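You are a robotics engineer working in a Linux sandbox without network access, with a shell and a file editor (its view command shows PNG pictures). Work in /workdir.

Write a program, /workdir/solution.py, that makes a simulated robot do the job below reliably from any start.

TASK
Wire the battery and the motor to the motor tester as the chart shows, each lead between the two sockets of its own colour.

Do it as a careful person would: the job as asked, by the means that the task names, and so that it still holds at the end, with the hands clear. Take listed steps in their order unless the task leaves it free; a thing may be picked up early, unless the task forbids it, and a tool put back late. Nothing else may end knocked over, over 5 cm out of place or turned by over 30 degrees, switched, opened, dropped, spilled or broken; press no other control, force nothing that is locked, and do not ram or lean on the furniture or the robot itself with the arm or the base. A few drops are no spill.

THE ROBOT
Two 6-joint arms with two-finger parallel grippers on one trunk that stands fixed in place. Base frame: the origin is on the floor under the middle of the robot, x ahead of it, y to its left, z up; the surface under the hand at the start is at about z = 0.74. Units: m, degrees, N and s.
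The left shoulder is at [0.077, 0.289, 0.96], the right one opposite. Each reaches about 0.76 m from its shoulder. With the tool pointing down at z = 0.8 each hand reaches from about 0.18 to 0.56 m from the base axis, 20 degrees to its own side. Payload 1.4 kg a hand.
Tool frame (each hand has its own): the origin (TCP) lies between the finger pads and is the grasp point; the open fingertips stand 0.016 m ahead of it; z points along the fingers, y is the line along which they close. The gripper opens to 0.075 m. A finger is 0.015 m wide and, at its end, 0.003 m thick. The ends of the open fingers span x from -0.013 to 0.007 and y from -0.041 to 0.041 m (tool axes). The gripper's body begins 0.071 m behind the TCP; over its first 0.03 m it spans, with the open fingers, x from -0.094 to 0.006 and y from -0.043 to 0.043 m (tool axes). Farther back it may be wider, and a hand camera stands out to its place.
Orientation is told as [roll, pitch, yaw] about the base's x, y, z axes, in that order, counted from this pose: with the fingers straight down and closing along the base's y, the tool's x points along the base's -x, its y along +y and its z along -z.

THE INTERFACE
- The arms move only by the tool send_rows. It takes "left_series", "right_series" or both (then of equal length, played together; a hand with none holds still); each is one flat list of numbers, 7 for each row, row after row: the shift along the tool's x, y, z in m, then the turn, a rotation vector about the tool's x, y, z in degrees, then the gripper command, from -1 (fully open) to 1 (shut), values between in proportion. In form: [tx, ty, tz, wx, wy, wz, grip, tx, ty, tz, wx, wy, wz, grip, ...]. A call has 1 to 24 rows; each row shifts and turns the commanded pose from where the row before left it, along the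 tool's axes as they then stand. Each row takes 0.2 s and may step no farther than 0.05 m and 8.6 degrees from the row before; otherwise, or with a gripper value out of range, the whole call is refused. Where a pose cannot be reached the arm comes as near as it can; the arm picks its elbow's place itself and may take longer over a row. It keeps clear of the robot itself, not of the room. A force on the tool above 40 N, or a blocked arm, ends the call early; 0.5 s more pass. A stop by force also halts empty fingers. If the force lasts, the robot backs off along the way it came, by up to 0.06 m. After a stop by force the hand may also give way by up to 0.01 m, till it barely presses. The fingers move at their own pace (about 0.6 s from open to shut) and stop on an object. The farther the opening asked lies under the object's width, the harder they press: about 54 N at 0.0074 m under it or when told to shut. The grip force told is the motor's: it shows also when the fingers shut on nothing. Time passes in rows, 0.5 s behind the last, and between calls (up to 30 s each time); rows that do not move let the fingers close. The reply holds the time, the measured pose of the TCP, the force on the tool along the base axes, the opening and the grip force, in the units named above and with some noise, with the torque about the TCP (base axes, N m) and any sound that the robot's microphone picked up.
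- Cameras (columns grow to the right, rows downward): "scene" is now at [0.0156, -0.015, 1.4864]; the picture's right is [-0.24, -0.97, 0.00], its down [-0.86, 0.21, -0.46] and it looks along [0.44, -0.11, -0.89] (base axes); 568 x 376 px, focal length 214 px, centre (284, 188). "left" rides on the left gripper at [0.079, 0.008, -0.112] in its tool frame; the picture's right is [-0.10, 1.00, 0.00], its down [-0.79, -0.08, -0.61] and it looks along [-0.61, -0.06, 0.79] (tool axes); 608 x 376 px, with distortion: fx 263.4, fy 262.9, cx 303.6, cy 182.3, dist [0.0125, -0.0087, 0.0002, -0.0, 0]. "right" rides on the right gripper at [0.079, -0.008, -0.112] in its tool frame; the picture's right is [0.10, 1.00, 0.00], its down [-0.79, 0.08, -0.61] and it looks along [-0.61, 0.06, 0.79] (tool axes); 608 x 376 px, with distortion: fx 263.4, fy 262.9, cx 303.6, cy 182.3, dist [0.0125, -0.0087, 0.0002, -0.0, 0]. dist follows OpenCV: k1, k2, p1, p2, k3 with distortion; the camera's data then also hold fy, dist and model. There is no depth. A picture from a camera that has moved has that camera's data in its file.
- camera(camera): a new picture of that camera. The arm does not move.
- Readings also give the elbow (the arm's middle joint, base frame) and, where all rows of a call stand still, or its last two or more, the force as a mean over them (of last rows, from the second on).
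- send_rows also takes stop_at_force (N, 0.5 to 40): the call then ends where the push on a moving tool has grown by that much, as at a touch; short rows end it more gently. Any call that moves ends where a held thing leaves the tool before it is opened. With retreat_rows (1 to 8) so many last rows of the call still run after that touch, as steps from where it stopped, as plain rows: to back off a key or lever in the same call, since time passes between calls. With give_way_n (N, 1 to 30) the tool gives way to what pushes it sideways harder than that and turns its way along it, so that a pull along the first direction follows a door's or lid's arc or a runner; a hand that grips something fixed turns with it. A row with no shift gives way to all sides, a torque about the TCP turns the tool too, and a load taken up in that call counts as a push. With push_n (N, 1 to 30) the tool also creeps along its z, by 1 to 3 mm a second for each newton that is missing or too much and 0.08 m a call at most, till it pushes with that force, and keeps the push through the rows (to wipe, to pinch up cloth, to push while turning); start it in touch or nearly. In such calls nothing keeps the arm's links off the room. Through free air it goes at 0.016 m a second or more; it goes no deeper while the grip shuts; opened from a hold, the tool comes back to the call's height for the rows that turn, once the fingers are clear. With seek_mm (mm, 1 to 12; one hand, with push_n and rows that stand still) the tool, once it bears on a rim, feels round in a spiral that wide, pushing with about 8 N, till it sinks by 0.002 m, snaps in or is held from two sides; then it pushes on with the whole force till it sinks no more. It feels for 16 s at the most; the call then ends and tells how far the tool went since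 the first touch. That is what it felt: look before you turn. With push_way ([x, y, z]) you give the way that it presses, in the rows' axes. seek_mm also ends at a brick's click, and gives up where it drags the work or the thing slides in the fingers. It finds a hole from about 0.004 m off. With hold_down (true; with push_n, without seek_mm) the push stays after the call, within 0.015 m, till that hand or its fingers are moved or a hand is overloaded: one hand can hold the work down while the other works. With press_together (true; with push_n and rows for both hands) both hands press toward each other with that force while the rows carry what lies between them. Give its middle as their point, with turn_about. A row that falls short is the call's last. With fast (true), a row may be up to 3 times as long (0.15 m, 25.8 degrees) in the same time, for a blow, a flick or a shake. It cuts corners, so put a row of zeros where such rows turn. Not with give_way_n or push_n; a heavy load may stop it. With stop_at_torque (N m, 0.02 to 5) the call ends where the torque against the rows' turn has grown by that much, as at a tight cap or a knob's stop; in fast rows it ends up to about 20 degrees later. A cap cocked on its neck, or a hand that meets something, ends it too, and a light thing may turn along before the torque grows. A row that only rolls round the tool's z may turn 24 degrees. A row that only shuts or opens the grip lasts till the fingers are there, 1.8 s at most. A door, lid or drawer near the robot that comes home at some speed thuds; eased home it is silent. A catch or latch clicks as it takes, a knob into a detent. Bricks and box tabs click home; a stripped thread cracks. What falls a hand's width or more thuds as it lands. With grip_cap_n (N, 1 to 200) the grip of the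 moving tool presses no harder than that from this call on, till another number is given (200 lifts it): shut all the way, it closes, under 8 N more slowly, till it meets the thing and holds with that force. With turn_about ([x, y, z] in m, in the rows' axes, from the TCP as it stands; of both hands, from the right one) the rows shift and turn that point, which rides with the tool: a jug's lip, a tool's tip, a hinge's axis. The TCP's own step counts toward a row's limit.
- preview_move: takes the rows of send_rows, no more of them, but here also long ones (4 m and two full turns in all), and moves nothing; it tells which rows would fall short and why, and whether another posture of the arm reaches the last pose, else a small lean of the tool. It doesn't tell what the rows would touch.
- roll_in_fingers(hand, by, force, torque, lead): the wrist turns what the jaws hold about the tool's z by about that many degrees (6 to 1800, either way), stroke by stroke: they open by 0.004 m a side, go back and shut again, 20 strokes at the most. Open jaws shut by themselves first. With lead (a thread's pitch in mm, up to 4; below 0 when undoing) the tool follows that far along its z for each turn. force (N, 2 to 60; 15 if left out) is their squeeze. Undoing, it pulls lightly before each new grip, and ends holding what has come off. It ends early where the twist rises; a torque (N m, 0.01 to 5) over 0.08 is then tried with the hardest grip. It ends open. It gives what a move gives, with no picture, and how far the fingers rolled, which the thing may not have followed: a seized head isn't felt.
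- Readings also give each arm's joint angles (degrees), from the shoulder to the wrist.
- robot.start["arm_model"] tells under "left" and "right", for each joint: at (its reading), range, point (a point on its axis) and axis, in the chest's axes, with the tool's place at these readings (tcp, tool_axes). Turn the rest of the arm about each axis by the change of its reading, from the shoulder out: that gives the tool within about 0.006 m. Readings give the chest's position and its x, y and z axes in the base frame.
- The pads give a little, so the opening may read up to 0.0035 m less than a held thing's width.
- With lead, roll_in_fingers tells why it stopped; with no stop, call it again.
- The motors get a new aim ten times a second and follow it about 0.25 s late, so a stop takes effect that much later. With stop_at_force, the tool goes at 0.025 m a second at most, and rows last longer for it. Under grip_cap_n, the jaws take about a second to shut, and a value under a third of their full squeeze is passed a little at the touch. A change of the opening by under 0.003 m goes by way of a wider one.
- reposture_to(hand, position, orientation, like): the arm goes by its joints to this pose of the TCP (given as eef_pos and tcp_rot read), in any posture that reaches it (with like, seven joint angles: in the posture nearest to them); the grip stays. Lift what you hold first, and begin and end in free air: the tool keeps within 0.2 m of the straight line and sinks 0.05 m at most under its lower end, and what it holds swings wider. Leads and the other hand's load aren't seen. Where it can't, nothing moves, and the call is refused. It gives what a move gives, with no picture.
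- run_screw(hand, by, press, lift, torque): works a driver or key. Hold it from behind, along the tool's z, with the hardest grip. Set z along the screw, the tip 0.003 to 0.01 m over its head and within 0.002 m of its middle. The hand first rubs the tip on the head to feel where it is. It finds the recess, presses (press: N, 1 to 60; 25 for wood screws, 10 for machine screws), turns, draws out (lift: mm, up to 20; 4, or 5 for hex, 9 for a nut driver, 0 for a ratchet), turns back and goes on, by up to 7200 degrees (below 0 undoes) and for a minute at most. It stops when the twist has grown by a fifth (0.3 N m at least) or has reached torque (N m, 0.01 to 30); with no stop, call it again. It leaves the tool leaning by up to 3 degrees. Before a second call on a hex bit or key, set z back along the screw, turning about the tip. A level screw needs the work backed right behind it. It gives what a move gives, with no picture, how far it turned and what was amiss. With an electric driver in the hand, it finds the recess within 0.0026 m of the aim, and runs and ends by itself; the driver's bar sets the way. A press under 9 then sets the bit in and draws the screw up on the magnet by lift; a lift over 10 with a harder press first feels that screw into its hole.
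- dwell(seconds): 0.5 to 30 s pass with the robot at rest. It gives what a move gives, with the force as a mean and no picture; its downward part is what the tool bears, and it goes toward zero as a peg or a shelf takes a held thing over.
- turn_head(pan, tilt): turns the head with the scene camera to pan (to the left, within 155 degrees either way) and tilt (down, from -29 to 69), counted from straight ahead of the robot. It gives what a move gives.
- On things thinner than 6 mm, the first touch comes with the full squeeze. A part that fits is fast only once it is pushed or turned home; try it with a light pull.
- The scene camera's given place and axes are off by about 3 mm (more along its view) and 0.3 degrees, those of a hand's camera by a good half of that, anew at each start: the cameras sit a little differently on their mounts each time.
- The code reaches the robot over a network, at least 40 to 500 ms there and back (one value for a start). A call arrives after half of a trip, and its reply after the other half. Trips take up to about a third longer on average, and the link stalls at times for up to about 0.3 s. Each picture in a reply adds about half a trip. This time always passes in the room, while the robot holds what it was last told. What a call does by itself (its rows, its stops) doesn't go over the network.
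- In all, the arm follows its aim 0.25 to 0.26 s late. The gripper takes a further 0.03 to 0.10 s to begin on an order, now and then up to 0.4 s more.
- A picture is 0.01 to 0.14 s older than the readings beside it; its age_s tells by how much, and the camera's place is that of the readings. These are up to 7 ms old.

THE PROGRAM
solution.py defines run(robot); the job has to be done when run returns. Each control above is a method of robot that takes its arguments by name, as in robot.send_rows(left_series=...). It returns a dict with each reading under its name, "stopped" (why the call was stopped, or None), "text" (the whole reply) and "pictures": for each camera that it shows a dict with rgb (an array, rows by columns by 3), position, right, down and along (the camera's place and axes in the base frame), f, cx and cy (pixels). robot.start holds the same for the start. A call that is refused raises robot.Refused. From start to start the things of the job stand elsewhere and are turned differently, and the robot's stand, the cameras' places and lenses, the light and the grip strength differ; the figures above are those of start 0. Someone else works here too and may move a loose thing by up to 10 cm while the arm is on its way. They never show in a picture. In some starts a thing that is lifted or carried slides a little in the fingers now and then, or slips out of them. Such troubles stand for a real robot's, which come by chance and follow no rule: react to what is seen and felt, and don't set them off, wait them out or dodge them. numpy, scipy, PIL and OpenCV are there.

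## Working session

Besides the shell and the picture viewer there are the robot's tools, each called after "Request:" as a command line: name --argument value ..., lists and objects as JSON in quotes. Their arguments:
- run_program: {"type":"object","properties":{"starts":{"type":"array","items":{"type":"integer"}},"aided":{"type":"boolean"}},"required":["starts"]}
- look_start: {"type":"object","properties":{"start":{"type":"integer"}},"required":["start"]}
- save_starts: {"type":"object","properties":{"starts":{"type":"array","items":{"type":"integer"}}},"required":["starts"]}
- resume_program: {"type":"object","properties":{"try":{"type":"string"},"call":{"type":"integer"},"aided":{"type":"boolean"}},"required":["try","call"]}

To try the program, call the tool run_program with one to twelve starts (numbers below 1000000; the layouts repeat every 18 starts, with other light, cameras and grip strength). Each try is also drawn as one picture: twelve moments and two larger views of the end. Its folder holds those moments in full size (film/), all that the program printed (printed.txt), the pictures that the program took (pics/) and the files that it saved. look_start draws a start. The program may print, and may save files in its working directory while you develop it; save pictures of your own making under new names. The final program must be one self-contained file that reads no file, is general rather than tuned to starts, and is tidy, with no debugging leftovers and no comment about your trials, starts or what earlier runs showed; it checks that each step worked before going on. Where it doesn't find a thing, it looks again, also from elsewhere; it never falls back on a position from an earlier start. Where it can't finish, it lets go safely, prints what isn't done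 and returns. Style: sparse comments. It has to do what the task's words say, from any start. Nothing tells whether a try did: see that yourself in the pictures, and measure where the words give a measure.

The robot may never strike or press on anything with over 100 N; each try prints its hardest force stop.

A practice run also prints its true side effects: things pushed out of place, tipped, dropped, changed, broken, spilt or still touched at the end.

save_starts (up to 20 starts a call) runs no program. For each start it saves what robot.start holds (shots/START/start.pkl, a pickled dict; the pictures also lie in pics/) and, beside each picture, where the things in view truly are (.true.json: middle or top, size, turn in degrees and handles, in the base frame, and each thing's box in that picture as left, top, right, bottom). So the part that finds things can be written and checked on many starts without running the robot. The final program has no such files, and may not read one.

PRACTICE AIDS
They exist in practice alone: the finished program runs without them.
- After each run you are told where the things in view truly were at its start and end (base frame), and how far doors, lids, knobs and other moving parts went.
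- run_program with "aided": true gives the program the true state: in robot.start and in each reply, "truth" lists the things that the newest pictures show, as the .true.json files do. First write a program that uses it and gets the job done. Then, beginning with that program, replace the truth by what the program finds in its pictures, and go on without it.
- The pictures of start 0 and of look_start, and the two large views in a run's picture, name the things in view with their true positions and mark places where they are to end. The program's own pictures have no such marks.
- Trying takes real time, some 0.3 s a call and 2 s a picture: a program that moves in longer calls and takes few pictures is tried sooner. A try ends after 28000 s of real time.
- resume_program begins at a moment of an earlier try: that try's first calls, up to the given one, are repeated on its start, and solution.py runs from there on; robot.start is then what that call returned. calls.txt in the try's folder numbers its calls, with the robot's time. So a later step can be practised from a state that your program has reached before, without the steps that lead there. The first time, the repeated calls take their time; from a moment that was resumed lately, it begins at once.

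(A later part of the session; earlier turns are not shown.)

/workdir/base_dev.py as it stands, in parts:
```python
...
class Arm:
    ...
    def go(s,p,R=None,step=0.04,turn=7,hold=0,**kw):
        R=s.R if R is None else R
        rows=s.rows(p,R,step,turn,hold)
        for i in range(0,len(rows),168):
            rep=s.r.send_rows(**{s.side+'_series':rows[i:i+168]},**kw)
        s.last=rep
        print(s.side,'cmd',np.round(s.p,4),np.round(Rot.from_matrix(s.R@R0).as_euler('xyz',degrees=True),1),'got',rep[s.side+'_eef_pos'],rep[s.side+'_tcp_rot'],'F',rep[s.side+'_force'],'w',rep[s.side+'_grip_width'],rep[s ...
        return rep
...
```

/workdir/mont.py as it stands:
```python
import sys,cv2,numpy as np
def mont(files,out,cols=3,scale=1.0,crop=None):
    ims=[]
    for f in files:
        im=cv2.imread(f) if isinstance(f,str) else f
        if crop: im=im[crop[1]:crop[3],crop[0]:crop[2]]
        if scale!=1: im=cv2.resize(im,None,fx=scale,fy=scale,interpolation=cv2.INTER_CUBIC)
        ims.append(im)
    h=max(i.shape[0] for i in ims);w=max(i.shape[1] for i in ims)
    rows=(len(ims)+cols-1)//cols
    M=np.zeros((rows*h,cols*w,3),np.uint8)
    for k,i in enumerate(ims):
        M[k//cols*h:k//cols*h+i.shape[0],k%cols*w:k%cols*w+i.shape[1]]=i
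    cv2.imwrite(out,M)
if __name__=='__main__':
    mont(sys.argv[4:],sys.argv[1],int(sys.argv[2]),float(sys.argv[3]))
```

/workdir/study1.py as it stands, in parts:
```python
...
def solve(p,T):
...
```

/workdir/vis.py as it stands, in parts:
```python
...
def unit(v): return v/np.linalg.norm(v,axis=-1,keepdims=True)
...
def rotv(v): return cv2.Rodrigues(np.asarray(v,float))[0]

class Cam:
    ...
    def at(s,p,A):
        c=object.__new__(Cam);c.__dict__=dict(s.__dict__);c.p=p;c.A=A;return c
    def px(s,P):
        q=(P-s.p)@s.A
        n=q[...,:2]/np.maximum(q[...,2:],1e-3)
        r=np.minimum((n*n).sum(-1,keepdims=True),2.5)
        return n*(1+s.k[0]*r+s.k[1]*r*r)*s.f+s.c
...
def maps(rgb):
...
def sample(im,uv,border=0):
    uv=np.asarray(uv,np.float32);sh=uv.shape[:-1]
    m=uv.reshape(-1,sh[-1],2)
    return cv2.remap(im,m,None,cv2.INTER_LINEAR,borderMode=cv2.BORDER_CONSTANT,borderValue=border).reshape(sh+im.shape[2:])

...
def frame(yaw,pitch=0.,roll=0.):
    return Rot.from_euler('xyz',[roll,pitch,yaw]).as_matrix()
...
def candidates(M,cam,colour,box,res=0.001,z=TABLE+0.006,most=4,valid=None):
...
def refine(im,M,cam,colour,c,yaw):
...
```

```bash
cd /workdir; cat > kin.py <<'E'
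from vis import *
R0=np.diag([-1.,1.,-1.])
def rpy(r,p,y): return Rot.from_euler('xyz',[r,p,y],degrees=True).as_matrix()@R0
class Kin:
    def __init__(s,start,side):
        m=start['arm_model'][side];J=[i for i,a in enumerate(m['axis']) if np.any(a)];s.J=J
        C=np.array(start['chest axes'],float).T;o=np.array(start['chest position'])
        s.q0=np.radians(m['at'])[J];s.lim=np.radians(m['range'])[J]
        s.pt=o+np.array(m['point'])[J]@C.T;s.ax=unit(np.array(m['axis'])[J]@C.T)
        s.tcp=o+C@m['tcp'];u,_,vt=np.linalg.svd(C@np.array(m['tool_axes']).T);s.R=u@vt
    def fk(s,q):
        R=np.eye(3);t=np.zeros(3);P=[];A=[]
        for p,a,d in zip(s.pt,s.ax,q-s.q0):
            p=R@p+t;a=R@a;P.append(p);A.append(a)
            Q=rotv(a*d);R=Q@R;t=Q@(t-p)+p
        return R@s.tcp+t,R@s.R,np.array(P),np.array(A)
E
cat > study3.py <<'E'
from kin import *
import pickle,sys
np.set_printoptions(precision=2,suppress=True,linewidth=200)
for run,st in(('004_start0',0),('004_start11',11)):
    S=pickle.load(open(f'shots/{st}/start.pkl','rb'))
    L=pickle.load(open(f'runs/{run}/log.pkl','rb'));T,out=pickle.load(open(f'v/{run}_obs.pkl','rb'))
    for h in('right','left'):
        K=Kin(S,h);D=[];E=[]
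        for i,hh,x,obs in out:
            if hh!=h or len(obs)<4:continue
            m=L[i]['move'];q=np.radians(m[h+'_joint angles'])[K.J];p,R,P,A=K.fk(q)
            E.append(np.r_[(p-m[h+'_eef_pos'])*1e3,Rot.from_matrix(R@rpy(*m[h+'_tcp_rot']).T).as_rotvec(degrees=True)])
            coms=[(P[1]+P[2])/2,(P[2]+P[3])/2,P[4],P[5]+R[:,2]*0.04];ms=[1.2,1.0,0.6,0.8];first=[1,2,3,5]
            tau=np.array([sum(mm*np.cross(c-P[j],[0,0,-9.81])@A[j] for c,mm,f in zip(coms,ms,first) if f>=j) for j in range(6)])
            W=np.vstack([T[k][1]+Pp@frame(T[k][2]).T for k,Pp,*_ in obs]);N=np.vstack([o[2] for o in obs]);Q=np.vstack([o[4] for o in obs]);w=np.concatenate([o[5] for o in obs])
            idx=np.concatenate([[o[0]]*len(o[1]) for o in obs])
            cam=Cam(L[i]['pictures'][h])
            ct=cam.at(cam.p+x[3:],rotv(x[:3])@cam.A)
            cs=np.array([T[o[0]][1] for o in obs]);pts=np.vstack([cs+[0.015,0,0],cs-[0.015,0,0]])
            D.append((cam,P,A,tau,R,pts,ct.px(pts),q))
        print(run,h,'fk err',np.mean(E,0),np.std(E,0))
        for mode in range(4):
            def res(v):
                r=[]
                for cam,P,A,tau,R,pts,uv,q in D:
                    d=v[:6]+(v[12:18]*tau if mode in(1,3) else 0)+(v[18:24]*(q-K.q0) if mode>=2 else 0)
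                    w=d@A;t=(d[:,None]*np.cross(A,cam.p-P)).sum(0)
                    c=cam.at(cam.p+t+R@v[6:9],rotv(w+R@v[9:12])@cam.A)
                    r.append((c.px(pts)-uv).ravel())
                return np.r_[np.concatenate(r),v[:6]/0.1,v[6:9]/0.001,v[9:12]/0.003,v[12:18]/0.03,v[18:]/0.05]
            s=least_squares(res,np.zeros(24),loss='soft_l1',x_scale=0.01)
            print(mode,'rms',np.median(abs(s.fun[:-24])).round(2),np.percentile(abs(s.fun[:-24]),90).round(2),'off',np.degrees(s.x[:6]),'cam',s.x[6:9]*1e3,np.degrees(s.x[9:12]),'sag deg/Nm',np.degrees(s.x[12:18]),'gain',s.x[18:])
E
python3 study3.py
```

```text
004_start0 right fk err [-0.19 -0.09 -0.02 -0.01  0.01 -0.01] [0.21 0.23 0.3  0.05 0.05 0.06]
0 rms 0.82 2.59 off [-1.53  2.38 -1.1   2.28 -1.17 -2.21] cam [-6.24  3.73 -9.56] [ 0.67  0.47 -0.08] sag deg/Nm [0. 0. 0. 0. 0. 0.] gain [0. 0. 0. 0. 0. 0.]
1 rms 0.74 2.54 off [-1.51  4.22 -3.39  2.89 -1.31 -2.15] cam [ -5.19   2.69 -10.1 ] [ 0.55  0.06 -0.08] sag deg/Nm [ 0.   -0.12  0.31 -0.38 -0.44 -0.  ] gain [0. 0. 0. 0. 0. 0.]
2 rms 0.63 2.08 off [-0.76  4.41 -2.96  3.23 -0.56 -1.91] cam [ -1.75  -0.73 -11.1 ] [-0.15  0.13  0.03] sag deg/Nm [ 0. -0. -0.  0. -0.  0.] gain [-0.03 -0.02  0.    0.01  0.01 -0.01]
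3 rms 0.62 2.07 off [-0.75  1.86 -4.57  4.17 -0.59 -1.9 ] cam [-1.73 -0.65 -5.48] [-0.09  0.09  0.03] sag deg/Nm [0.   0.19 0.28 0.24 0.7  0.  ] gain [-0.03 -0.02  0.02  0.02  0.   -0.01]
004_start0 left fk err [-0.08 -0.07  0.09 -0.02 -0.03 -0.01] [0.23 0.24 0.26 0.04 0.05 0.05]
0 rms 1.04 2.97 off [-0.4   2.18 -2.24  2.58  1.2  -1.42] cam [-3.51 -0.13 -5.04] [0.43 0.12 0.  ] sag deg/Nm [0. 0. 0. 0. 0. 0.] gain [0. 0. 0. 0. 0. 0.]
1 rms 0.99 2.66 off [-0.17  3.15 -2.29  3.09  1.25 -1.24] cam [-4.35  2.13 -3.71] [ 0.69  0.25 -0.06] sag deg/Nm [ 0.   -0.05 -0.22  1.02 -0.59  0.  ] gain [0. 0. 0. 0. 0. 0.]
2 rms 0.92 2.61 off [ 0.    3.79 -3.91  3.25  1.62 -1.1 ] cam [-3.04  3.58 -9.07] [ 0.92  0.31 -0.1 ] sag deg/Nm [ 0. -0. -0. -0. -0.  0.] gain [-0.01 -0.01  0.01  0.    0.01 -0.  ]
3 rms 0.89 2.53 off [ 0.2  -2.08  1.51  3.4   1.81 -0.92] cam [-3.53  3.71 -3.02] [ 0.83  0.26 -0.1 ] sag deg/Nm [ 0.    0.6  -1.05  2.21 -0.24  0.  ] gain [-0.02 -0.06  0.01  0.03 -0.01 -0.01]
004_start11 right fk err [-0.19  0.2   0.05  0.01  0.01  0.05] [0.24 0.23 0.31 0.05 0.05 0.06]
0 rms 0.69 3.13 off [-0.42  0.87 -0.33  0.04 -0.51 -5.65] cam [1.51 5.45 1.37] [ 0.9  -0.21 -0.08] sag deg/Nm [0. 0. 0. 0. 0. 0.] gain [0. 0. 0. 0. 0. 0.]
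1 rms 0.66 2.85 off [-0.54  0.59  2.61  0.65  0.23 -5.67] cam [2.44 6.59 1.43] [ 0.12  0.19 -0.07] sag deg/Nm [-0.    0.07 -0.82  0.97  0.5   0.  ] gain [0. 0. 0. 0. 0. 0.]
2 rms 0.74 2.22 off [ 0.33  2.25 -1.89  1.61  0.16 -5.24] cam [ 2.08  3.42 -4.89] [ 0.04 -0.15 -0.06] sag deg/Nm [-0. -0.  0. -0.  0.  0.] gain [-0.01  0.02  0.02  0.02  0.01 -0.  ]
3 rms 0.69 2.2 off [ 0.18  0.47  0.51  0.22  0.34 -5.36] cam [2.1  4.92 0.61] [ 0.12  0.09 -0.05] sag deg/Nm [-0.   -0.04 -0.15  1.98 -5.44  0.  ] gain [-0.01  0.03  0.03  0.04 -0.06 -0.  ]
004_start11 left fk err [-0.19  0.16  0.05 -0.01  0.    0.02] [0.22 0.22 0.24 0.05 0.06 0.05]
0 rms 1.28 4.25 off [-1.02  4.62 -2.9   3.41  0.49 -2.17] cam [-13.27  -2.65 -17.6 ] [-0.03  1.4   0.03] sag deg/Nm [0. 0. 0. 0. 0. 0.] gain [0. 0. 0. 0. 0. 0.]
1 rms 1.01 3.35 off [-0.97  3.9  -3.85  5.44  0.21 -2.04] cam [-7.54 -2.1  -0.26] [-0.37 -0.02  0.03] sag deg/Nm [ 0.   -0.12 -0.08  2.09  4.38  0.  ] gain [0. 0. 0. 0. 0. 0.]
2 rms 0.7 1.77 off [ 0.05  4.62 -5.34  4.98  0.7  -1.43] cam [-2.52  2.37 -0.25] [-0.02  0.14 -0.06] sag deg/Nm [ 0. -0. -0. -0. -0.  0.] gain [-0.04 -0.04 -0.02 -0.04 -0.01 -0.02]
3 rms 0.65 1.75 off [ 0.1  -0.95 -4.61  6.1   0.78 -1.36] cam [-2.4   2.34  3.26] [-0.02  0.11 -0.06] sag deg/Nm [-0.    0.72 -0.25  0.73 -2.8   0.  ] gain [-0.04 -0.09  0.01 -0.02 -0.05 -0.02]
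```

```bash
cd /workdir; cat > study4.py <<'E'
from kin import *
import pickle,sys
from mont import mont
np.set_printoptions(precision=4,suppress=True,linewidth=200)
outs=[]
for run,st in(('004_start0',0),('004_start11',11)):
    L=pickle.load(open(f'runs/{run}/log.pkl','rb'));T,out=pickle.load(open(f'v/{run}_obs.pkl','rb'))
    rays={c:[] for c in COLOURS};views=[]
    for i,h,x,obs in out:
        if len(obs)<5:continue
        p=L[i]['pictures'][h];cam=Cam(p);cam=cam.at(cam.p+x[3:],rotv(x[:3])@cam.A);im,M=maps(p['rgb']);views.append((cam,p['rgb']))
        for c in COLOURS:
            cs,_=cv2.findContours((M[c]>0.5).astype(np.uint8),cv2.RETR_LIST,cv2.CHAIN_APPROX_NONE)
            for k in cs:
                if len(k)<20:continue
                e=cv2.fitEllipse(k);a=cv2.contourArea(k)
                if abs(a/(np.pi*e[1][0]*e[1][1]/4)-1)<0.03 and e[1][0]/e[1][1]>0.45 and a>50:
                    rays[c].append((cam.p,cam.ray(np.array(e[0]))))
    S=[]
    for c in COLOURS:
        P=np.array([r[0] for r in rays[c]]);D=np.array([r[1] for r in rays[c]]);X=P+D*((0.768-P[:,2:])/D[:,2:])
        used=np.zeros(len(X),bool)
        for _ in range(2):
            n=((np.linalg.norm(X[:,None]-X,axis=2)<0.008)&~used).sum(1)*~used;k=n.argmax();sel=np.linalg.norm(X-X[k],axis=1)<0.012;used|=sel
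            s=least_squares(lambda v:np.cross(v-P[sel],D[sel]).ravel()*1e3,X[k],loss='soft_l1')
            print(run,c,sel.sum(),s.x,np.median(abs(s.fun)).round(2));S.append(s.x)
    S=np.array(S);S=S[np.argsort(-S[:,1])];print(np.linalg.norm(np.diff(S,axis=0),axis=1),np.degrees(np.arctan2(np.diff(S[:,0]),-np.diff(S[:,1]))))
    pickle.dump((S,views),open(f'v/{run}_dev.pkl','wb'))
    for a,b in((0,1),(2,6),(7,9)):
        c=(S[a]+S[b])/2;t=unit((S[b]-S[a])*[1,1,0]);u,v=np.meshgrid(np.arange(-0.085,0.085,0.0002),np.arange(0.80,0.73,-0.0002))
        G=c*[1,1,0]+u[...,None]*t+v[...,None]*[0,0,1]
        ims=[]
        for cam,rgb in views:
            w=sample(rgb.astype(np.float32),cam.px(G),np.nan);w[(w.max(2)<75)&(w.max(2)>30)&(cv2.erode((w.max(2)<75).astype(np.uint8),np.ones((1,1)))>0)&False]=np.nan;ims.append(w)
        m=np.nanpercentile(np.array(ims[::2]),70,axis=0);m=np.nan_to_num(m)[...,::-1].astype(np.uint8).copy()
        for k in range(-8,9):cv2.line(m,(425+k*50,0),(425+k*50,12),(255,0,255))
        for k in range(8):cv2.line(m,(0,k*50),(14,k*50),(255,0,255))
        outs.append(m)
mont([outs[i] for i in(0,3,1,4,2,5)],'v/a.png',2)
E
python3 study4.py 2>&1 | grep -v Warn
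```

```text
Traceback (most recent call last):
  File "/workdir/study4.py", line 17, in <module>
    if abs(a/(np.pi*e[1][0]*e[1][1]/4)-1)<0.03 and e[1][0]/e[1][1]>0.45 and a>50:
           ~^^~~~~~~~~~~~~~~~~~~~~~~~~
ZeroDivisionError: float division by zero
```

View /workdir/v/a.png

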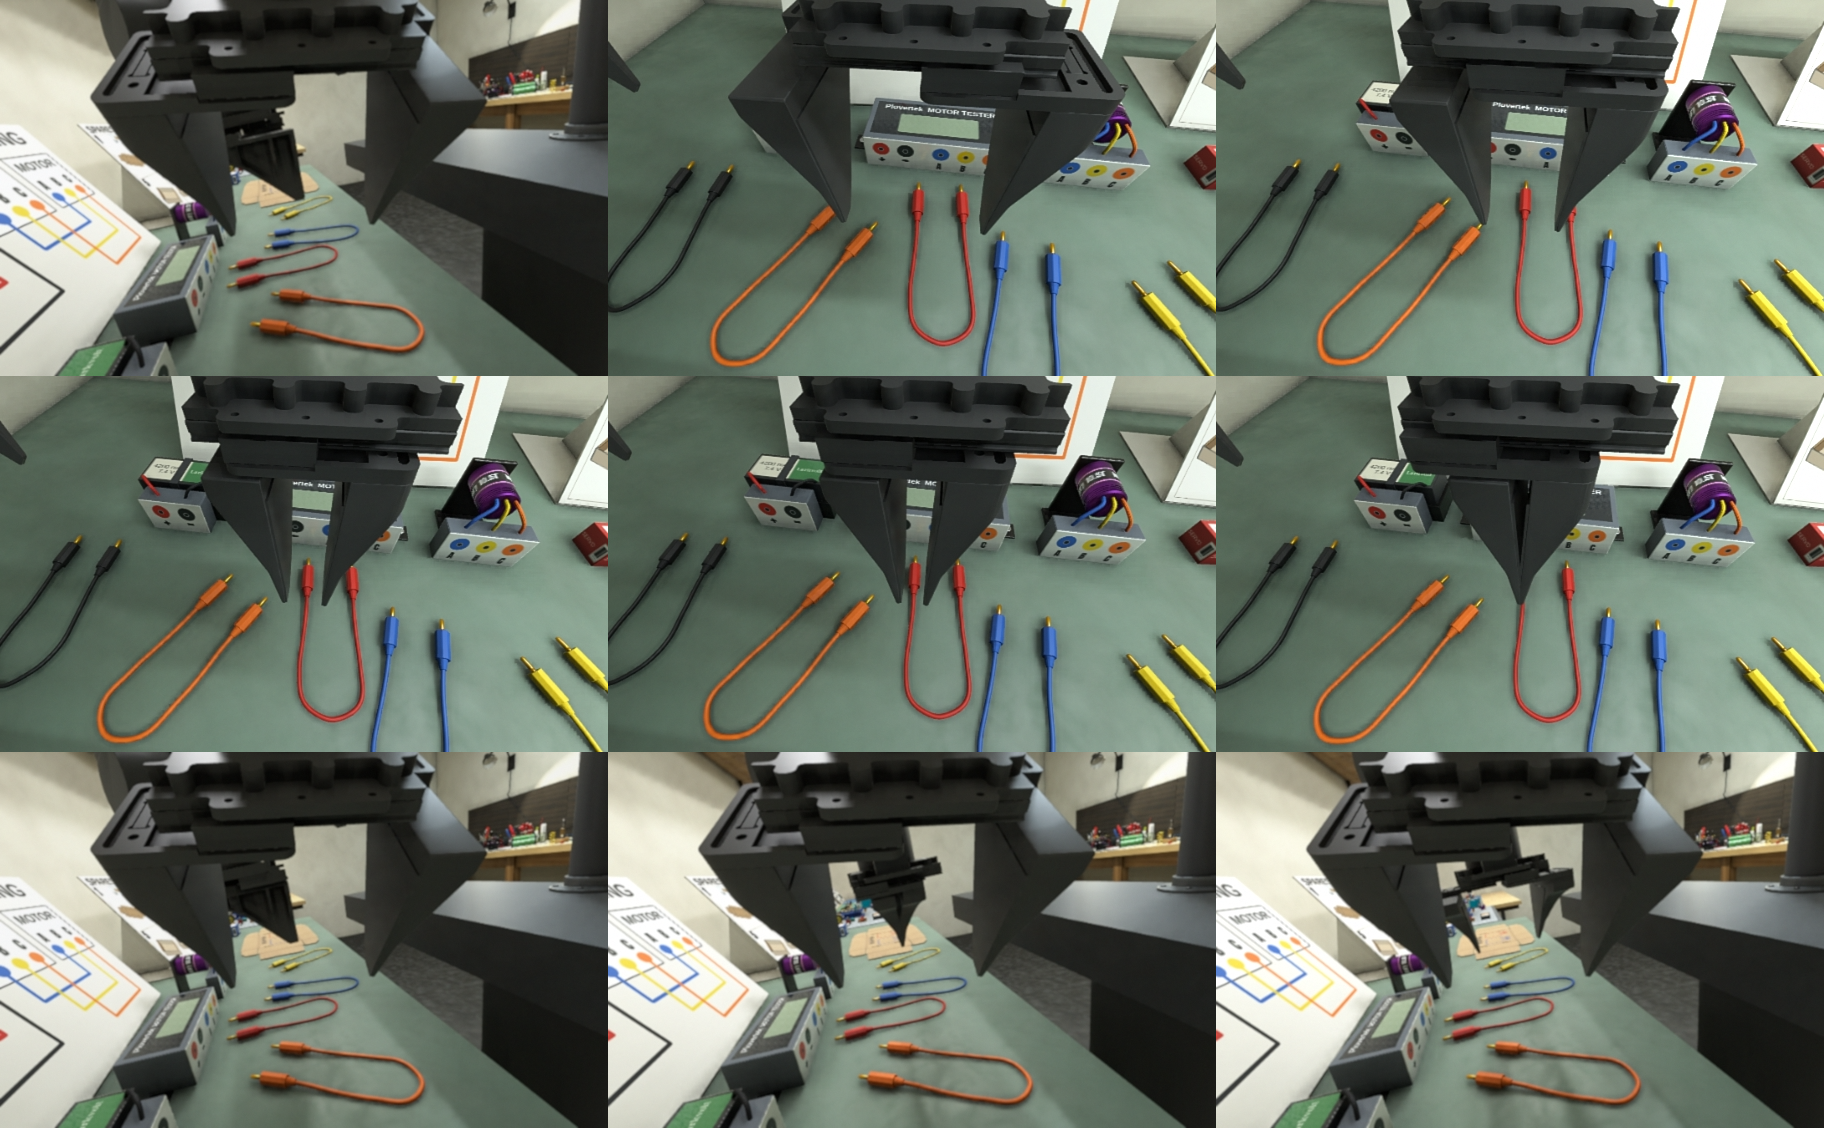

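```bash
cd /workdir; sed -i 's/if abs(a\/(np.pi/if a>50 and abs(a\/(np.pi/' study4.py; python3 study4.py 2>&1 | grep -v Warn && python3 -c "
import cv2;im=cv2.imread('v/a.png');cv2.imwrite('v/a.png',cv2.resize(im,None,fx=0.8,fy=0.8,interpolation=cv2.INTER_AREA))"
```

```text
004_start0 red 34 [0.4884 0.0218 0.7702] 0.12
004_start0 red 32 [0.4889 0.1501 0.77  ] 0.16
004_start0 black 5 [0.5249 0.054  0.7446] 0.12
004_start0 black 2 [ 0.5228 -0.1335  0.7472] 0.01
004_start0 blue 33 [ 0.4882 -0.0462  0.7704] 0.18
004_start0 blue 26 [ 0.4883 -0.1875  0.7704] 0.3
004_start0 yellow 30 [ 0.4882 -0.0741  0.7702] 0.12
004_start0 yellow 16 [ 0.4883 -0.2158  0.7707] 0.36
004_start0 orange 34 [ 0.4882 -0.1021  0.7702] 0.16
004_start0 orange 8 [ 0.4872 -0.2438  0.7718] 0.25
[0.1057 0.055  0.068  0.0279 0.028  0.0521 0.0682 0.0283 0.0281] [ 20.5225 -48.5757  -0.1587   0.0421  -0.144   47.8308 -32.6182   0.0911  -2.2041]
004_start11 red 19 [0.488  0.1719 0.7705] 0.21
004_start11 red 13 [0.4884 0.3004 0.7702] 0.23
004_start11 black 6 [0.5256 0.0155 0.744 ] 0.08
004_start11 black 4 [0.523  0.2046 0.7473] 0.11
004_start11 blue 24 [0.488  0.1038 0.7705] 0.14
004_start11 blue 22 [ 0.4882 -0.0374  0.7701] 0.13
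004_start11 yellow 22 [0.4878 0.0757 0.7707] 0.12
004_start11 yellow 20 [ 0.4881 -0.0652  0.7704] 0.13
004_start11 orange 20 [0.488  0.0477 0.7704] 0.1
004_start11 orange 14 [ 0.4881 -0.0932  0.7705] 0.15
[0.1044 0.0532 0.0681 0.0281 0.028  0.0561 0.0698 0.0279 0.0279] [ 19.8372 -46.9871  -0.0229  -0.3348   0.4379  49.4096 -35.2343  -0.17    -0.1389]
```

View /workdir/v/a.png

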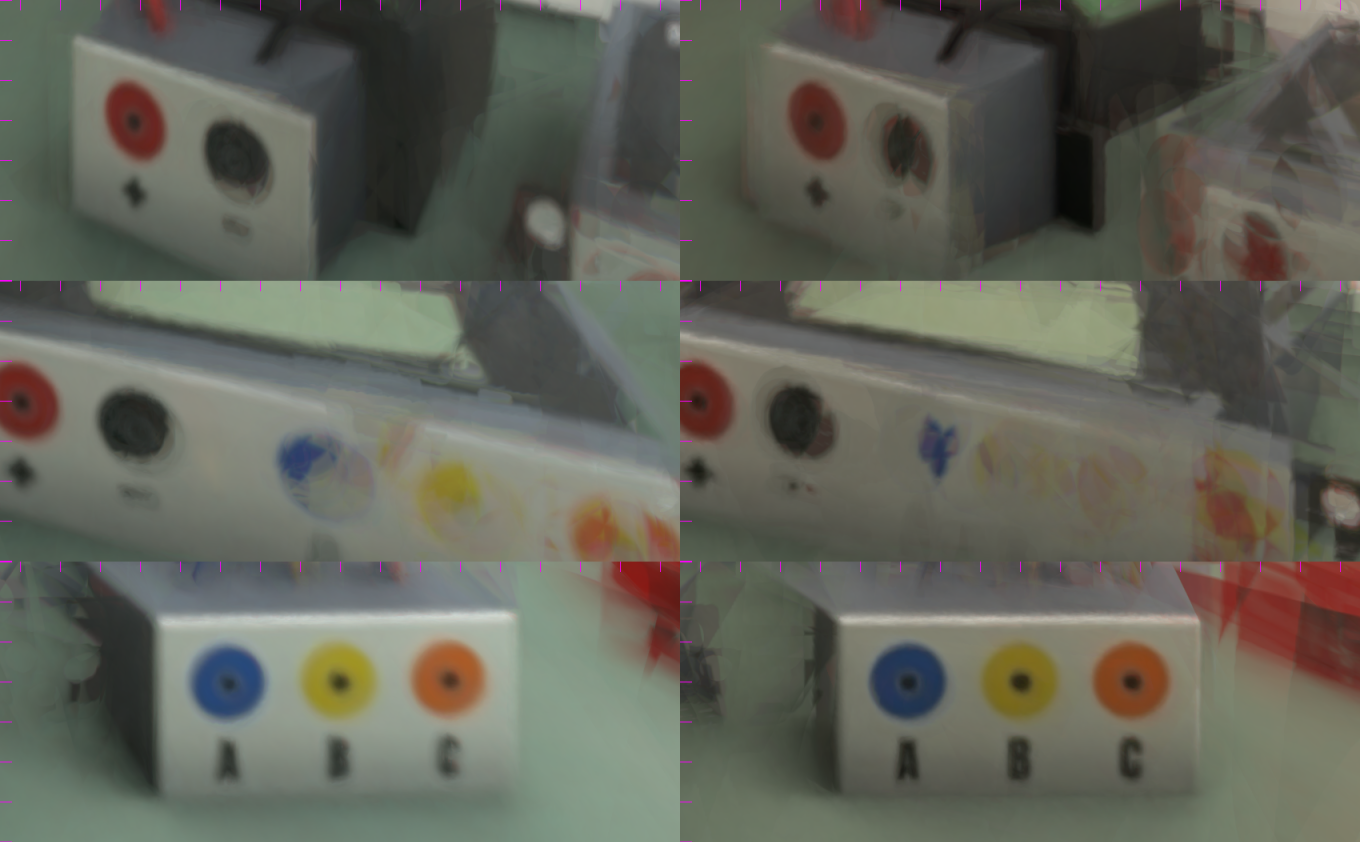

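```bash
cd /workdir; cat >> kin.py <<'E'
    def ik(s,p,R,q=None):
        q=s.q0.copy() if q is None else q.copy()
        for _ in range(30):
            t,Q,P,A=s.fk(q)
            e=np.r_[p-t,0.2*cv2.Rodrigues(R@Q.T)[0].ravel()]
            if np.linalg.norm(e)<1e-5:break
            J=np.c_[np.cross(A,t-P),0.2*A].T
            d=J.T@np.linalg.solve(J@J.T+1e-5*np.eye(6),e)
            q=np.clip(q+d*min(1,0.4/abs(d).max()),s.lim[:,0],s.lim[:,1])
        return q,np.linalg.norm(e)
    def margin(s,p,R):
        q,e=s.ik(p,R)
        return -1 if e>1e-3 else np.degrees(np.minimum(q-s.lim[:,0],s.lim[:,1]-q).min())
E
python3 - <<'E'
from kin import *
import pickle
np.set_printoptions(precision=4,suppress=True,linewidth=200)
S=pickle.load(open('shots/0/start.pkl','rb'));K=Kin(S,'left')
ys=np.arange(-0.15,0.46,0.1);print(ys)
for z in(0.75,0.81):
  for pitch in(0,-15,-25,-35,-45):
    o=[]
    for y in ys:
        ok=[x for x in np.arange(0.2,0.8,0.01) if K.margin(np.array([x,y,z]),rpy(0,pitch,0))>8]
        o.append(f'{min(ok):.2f}-{max(ok):.2f}' if ok else '---------')
    print(z,pitch,*o)
print('yaw range')
for pitch in(-15,-30):
  for p in([0.3,0.2,0.75],[0.45,0.2,0.75],[0.45,0,0.75],[0.35,0,0.75]):
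    ok=[y for y in range(-180,181,10) if K.margin(np.array(p),rpy(0,pitch,y))>5];print(pitch,p,min(ok),max(ok))
L=pickle.load(open('runs/004_start0/log.pkl','rb'))
from mont import *
ims=[]
for r in L[67:72]:
    im=r['pictures']['right']['rgb'];ims.append(cv2.resize(im[140:200,210:400,::-1],None,fx=4,fy=4,interpolation=cv2.INTER_CUBIC))
im=L[72]['pictures']['left']['rgb'];ims.append(cv2.rotate(cv2.resize(im[175:255,290:400,::-1],None,fx=5,fy=5,interpolation=cv2.INTER_CUBIC),cv2.ROTATE_180))
mont([np.clip(i*1.6,0,255).astype(np.uint8) for i in [ims[0],ims[3],ims[4],ims[5]]],'v/a.png',2)
E
```

```text
[-0.15 -0.05  0.05  0.15  0.25  0.35  0.45]
0.75 0 0.20-0.30 0.20-0.42 0.20-0.48 0.20-0.53 0.20-0.54 0.20-0.54 0.20-0.53
0.75 -15 0.20-0.37 0.20-0.48 0.20-0.55 0.20-0.59 0.21-0.61 0.21-0.61 0.20-0.59
0.75 -25 0.20-0.41 0.20-0.52 0.20-0.59 0.20-0.63 0.25-0.65 0.25-0.65 0.20-0.63
0.75 -35 0.20-0.46 0.20-0.57 0.20-0.63 0.20-0.67 0.30-0.69 0.30-0.69 0.20-0.67
0.75 -45 0.20-0.50 0.20-0.61 0.20-0.67 0.24-0.71 0.34-0.73 0.34-0.73 0.24-0.71
0.81 0 0.20-0.28 0.20-0.40 0.20-0.47 0.20-0.51 0.20-0.53 0.20-0.53 0.20-0.51
0.81 -15 0.20-0.35 0.20-0.47 0.20-0.54 0.20-0.58 0.20-0.60 0.20-0.60 0.20-0.58
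0.81 -25 0.20-0.40 0.20-0.52 0.20-0.58 0.20-0.63 0.22-0.64 0.22-0.64 0.20-0.63
0.81 -35 0.20-0.45 0.20-0.56 0.20-0.63 0.20-0.67 0.27-0.69 0.27-0.69 0.20-0.67
0.81 -45 0.20-0.50 0.20-0.60 0.20-0.67 0.20-0.71 0.32-0.73 0.32-0.73 0.20-0.71
yaw range
-15 [0.3, 0.2, 0.75] -130 80
-15 [0.45, 0.2, 0.75] -120 90
-15 [0.45, 0, 0.75] -140 70
-15 [0.35, 0, 0.75] -150 60
-30 [0.3, 0.2, 0.75] -120 70
-30 [0.45, 0.2, 0.75] -110 80
-30 [0.45, 0, 0.75] -140 60
-30 [0.35, 0, 0.75] -150 50
```

View /workdir/v/a.png

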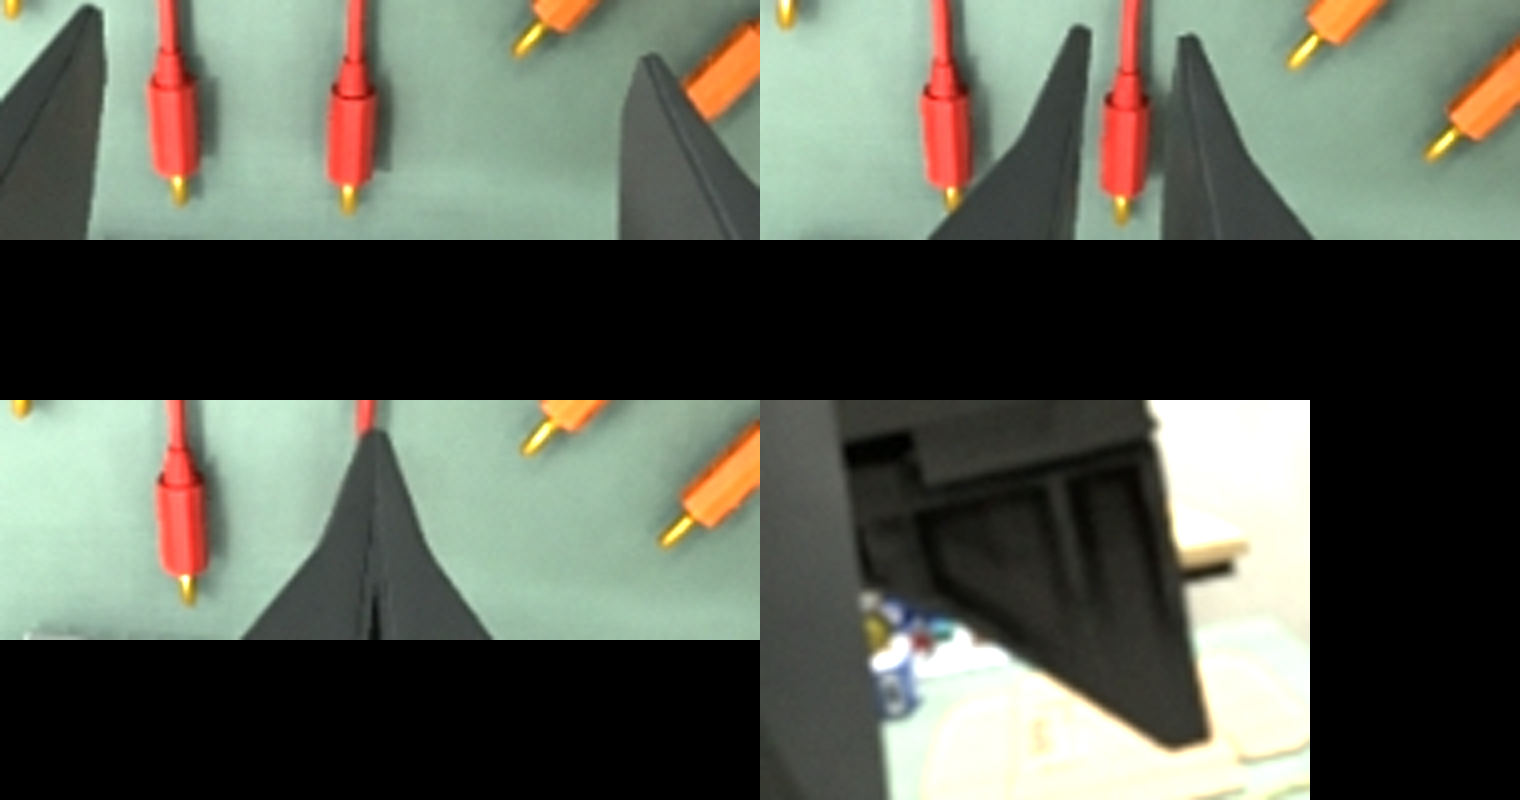

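```bash
cd /workdir; python3 - <<'E'
from kin import *
import pickle
np.set_printoptions(precision=1,suppress=True,linewidth=200)
L=pickle.load(open('runs/004_start0/log.pkl','rb'))
cam=Cam(L[72]['pictures']['left']);m=L[71]['move'];p=np.array(m['right_eef_pos']);R=rpy(*m['right_tcp_rot'])
for uv in[(309.5,186.5),(317.1,184.3),(378.5,218.5),(320.1,246.5)]:
    d=R.T@cam.ray(np.array(uv));o=R.T@(cam.p-p);print((o-d*o[1]/d[1])*1e3)
# own camera: fingertips at several openings
def tc(r,h):
    c=Cam(r['pictures'][h]);m=r['move'];p=np.array(m[h+'_eef_pos']);R=rpy(*m[h+'_tcp_rot']);return c.at(R.T@(c.p-p),R.T@c.A),m[h+'_grip_width']
for k in(67,70,71):
    c,w=tc(L[k],'right');print(w,c.p*1e3)
    for x in(0.007,0.004,0,-0.004):print(x,c.px(np.array([[x,-w/2,0.016],[x,w/2,0.016]])).ravel())
print(np.array([[100,8],[645,58],[1090-760,28],[1180-760,38],[373,431-400]])/4+[209.6,139.6])
E
```

```text
[0.4 0.  5.9]
[-9.1  0.   6.6]
[-69.   0. -47.]
[  1.8   0.  -65.1]
0.0748 [  78.7   -7.4 -112.3]
0.007 [235.9 136.8 370.8 148.5]
0.004 [236.2 141.7 369.4 153. ]
0 [236.7 148.  367.7 159. ]
-0.004 [237.1 154.  366.  164.7]
0.0119 [  78.8   -7.1 -112.4]
0.007 [293.4 142.3 314.8 144.2]
0.004 [293.  147.1 314.2 148.8]
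0 [292.5 153.2 313.3 154.9]
-0.004 [292.  159.1 312.5 160.7]
0.0001 [  78.7   -7.2 -112.5]
0.007 [304.  142.8 304.2 142.8]
0.004 [303.5 147.5 303.7 147.5]
0 [302.8 153.6 303.  153.6]
-0.004 [302.2 159.5 302.3 159.5]
[[234.6 141.6]
 [370.9 154.1]
 [292.1 146.6]
 [314.6 149.1]
 [302.9 147.3]]
```

```bash
cd /workdir; cat > t2.py <<'E'
from kin import *
import pickle,vis
from mont import mont
vis.GEO.update(rb0=0.004,rb1=0.0024)
L=pickle.load(open('runs/003_start0/log.pkl','rb'))
out=[]
for k,col,box in((6,'orange',(0.37,0.44,0.0,0.1)),(6,'red',(0.42,0.48,-0.1,0))):
    p=list(L[k]['pictures'].values())[0];cam=Cam(p);im,M=maps(p['rgb'])
    sc,c,yaw=candidates(M,cam,col,box)[0];x,q=refine(im,M,cam,col,c,yaw);x,q=refine(im,M,cam,col,x[:3],x[3])
    S=8;u=cam.px(x[:3]-frame(x[3])[:,0]*0.006).astype(int)-[50,45]
    img=cv2.resize(p['rgb'][u[1]:u[1]+90,u[0]:u[0]+100,::-1],None,fx=S,fy=S,interpolation=cv2.INTER_CUBIC)
    a=(np.arange(8)+0.5)*np.pi/4;b=np.arange(24)*np.pi/12
    for s,r,t in((-0.021,0.0065,a),(0.007,0.0065,a),(-0.021,0.004,b),(-0.033,0.0024,b),(0.017,0.002,b),(0.021,0.0001,b),(-0.045,0.0018,b)):
        P=np.c_[np.full(len(t),s),r*np.cos(t),r*np.sin(t)]@frame(x[3]).T+x[:3]
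        cv2.polylines(img,[np.round((cam.px(P)-u+0.5)*S-0.5).astype(np.int32)],True,(255,255,0))
    out.append(img)
L=pickle.load(open('runs/004_start0/log.pkl','rb'))
def tc(r,h):
    c=Cam(r['pictures'][h]);m=r['move'];p=np.array(m[h+'_eef_pos']);R=rpy(*m[h+'_tcp_rot']);return c.at(R.T@(c.p-p),R.T@c.A),m[h+'_grip_width']
FINGER=[np.array([[4,0,16],[-5.5,0,16],[4,2.5,16],[-5.5,2.5,16],[5,0,-4],[-27,0,-4],[5,7,-4],[-27,7,-4]])*1e-3,
        np.array([[5,0,-4],[-27,0,-4],[5,7,-4],[-27,7,-4],[6,1,-50],[-75,2,-50],[6,24,-50],[-75,24,-50],[6,1,-70],[6,24,-70]])*1e-3]
for k,h in((67,'right'),(70,'right'),(40,'left')):
    c,w=tc(L[k],h);img=np.clip(L[k]['pictures'][h]['rgb'][...,::-1]*1.5,0,255).astype(np.uint8);img=cv2.resize(img,None,fx=2,fy=2)
    for sg in(1,-1):
        for V in FINGER:
            cv2.polylines(img,[cv2.convexHull(np.round(c.px((V+[0,w/2,0])*[1,sg,1])*2+0.5).astype(np.int32))],True,(255,255,0))
    out.append(img[240:752,200:1000+50])
mont(out[:4],'v/a.png',2)
E
python3 t2.py
```

```text
(no output)
```

View /workdir/v/a.png

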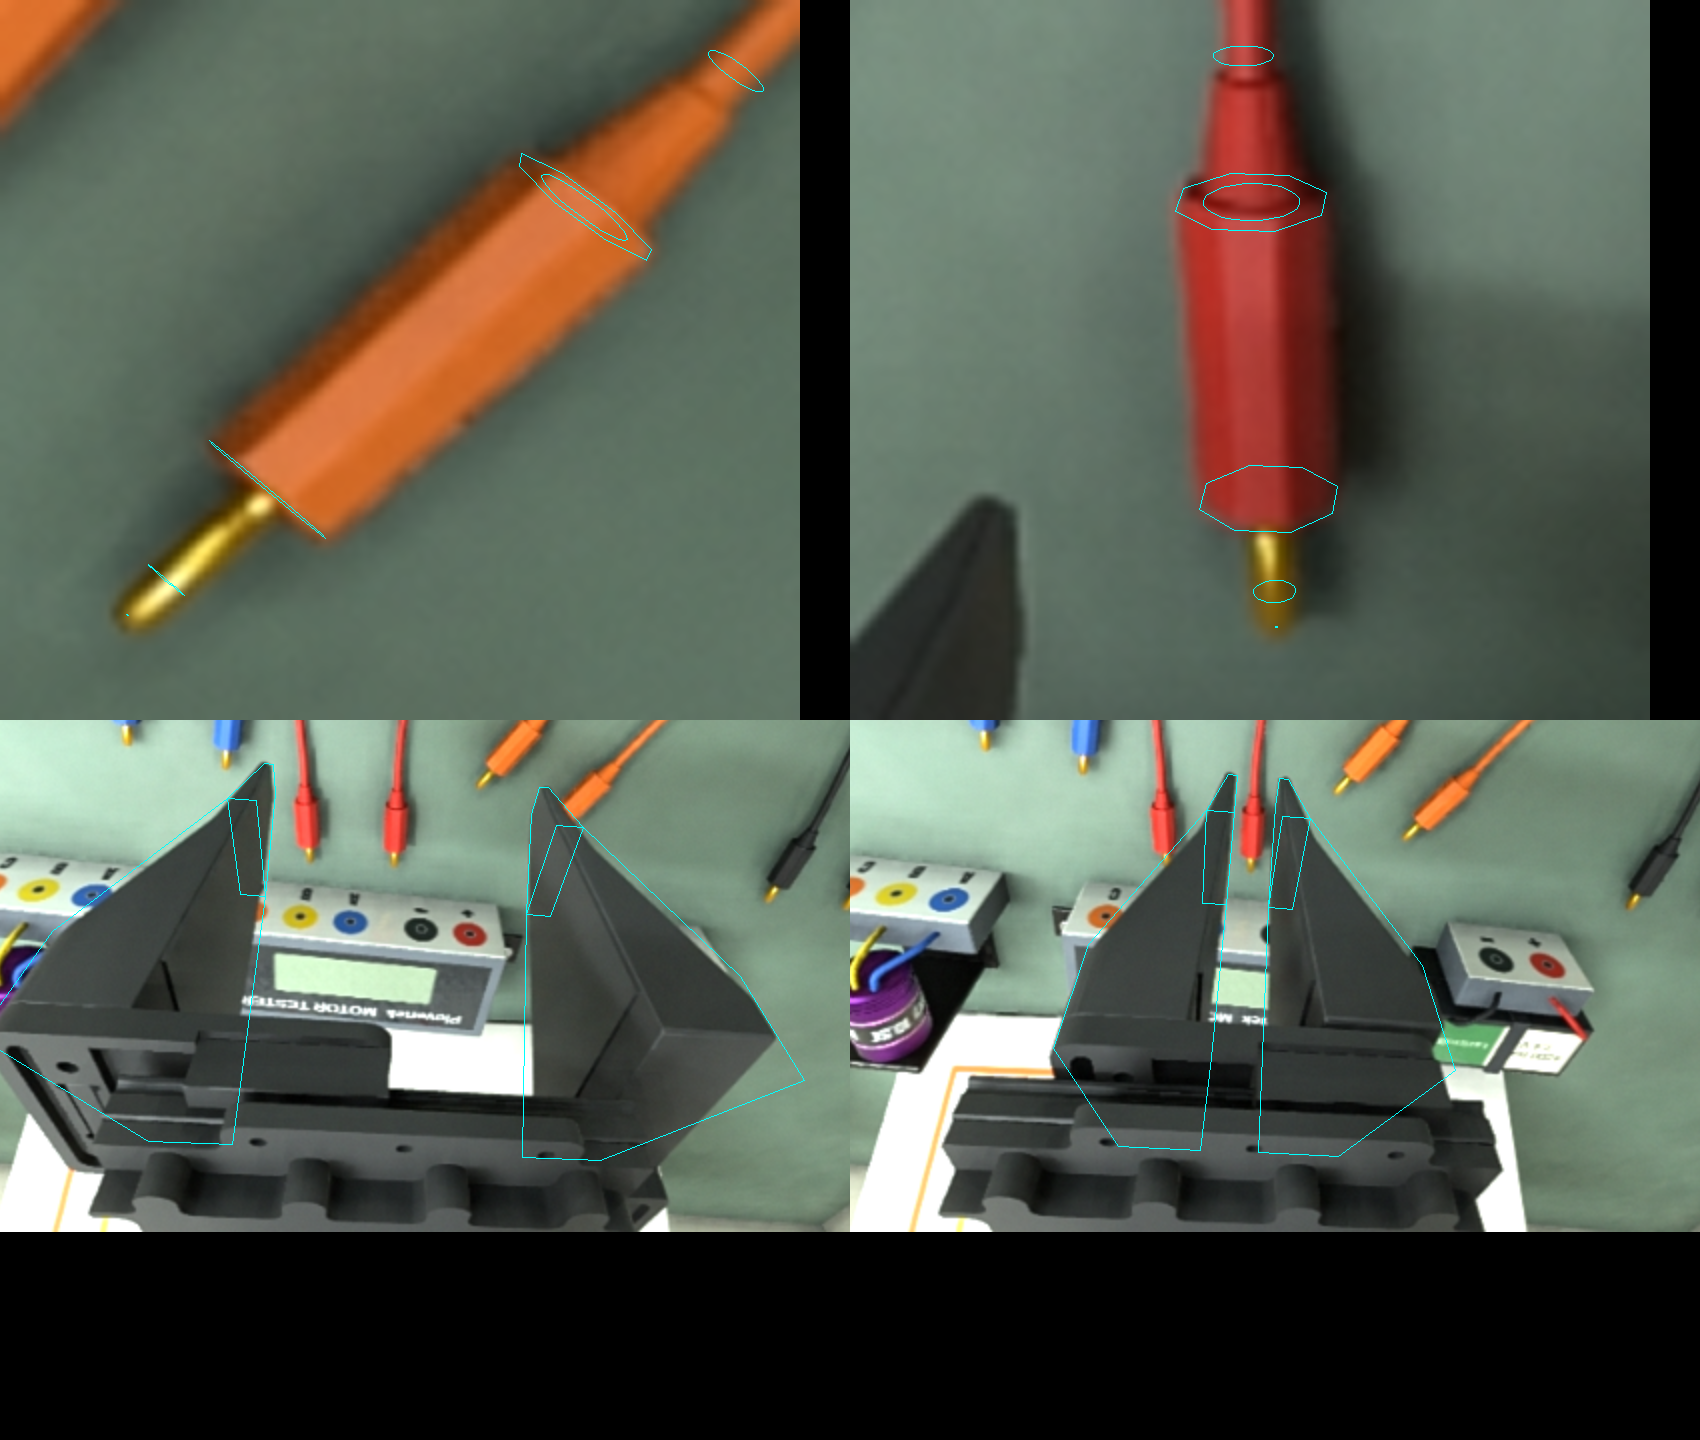

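```bash
cd /workdir; cat base_dev.py > solution.py; cat >> solution.py <<'E'
def run(robot):
    L=Arm(robot,'left');A=Arm(robot,'right')
    L.go([0.28,0.33,0.97],rpy(0,0,0))
    p0=np.array([0.45,-0.18,0.78]);R=rpy(0,-20,0)
    def show(tag,rep):
        print('#',tag,'cmd',np.round((A.p-p0)*1e3,1),'got',np.round((rep['right_eef_pos']-p0)*1e3,1),rep['right_tcp_rot'],rep['right_force'],rep['stopped'],rep['time_s'])
    show('arrive',A.go(p0,R))
    for i in range(6):show('dwell',robot.dwell(seconds=0.5))
    for i in range(3):show('still',A.go(p0))
    for ax in(1,2,0):
        for d in(1,2,3,2,1,0):
            show('step',A.go(p0+np.eye(3)[ax]*d*1e-3))
    show('off',A.go(p0+[-0.02,0,0.01]));show('slow',A.go(p0,step=0.002));show('dwell',robot.dwell(seconds=2))
    A.grip=0.3
    show('down',A.go(p0+[0,0,-0.012]))
    for i in range(9):show('down',A.go(A.p+[0,0,-0.002]))
    show('up',A.go(p0))
    rep=A.go(p0+[0,0,-0.035],step=0.003,stop_at_force=5);show('stop',rep);print(rep['text'])
    show('still',A.go(A.p));show('up 10',A.go(A.p+[0,0,0.01]))
E
```

```text
(no output)
```

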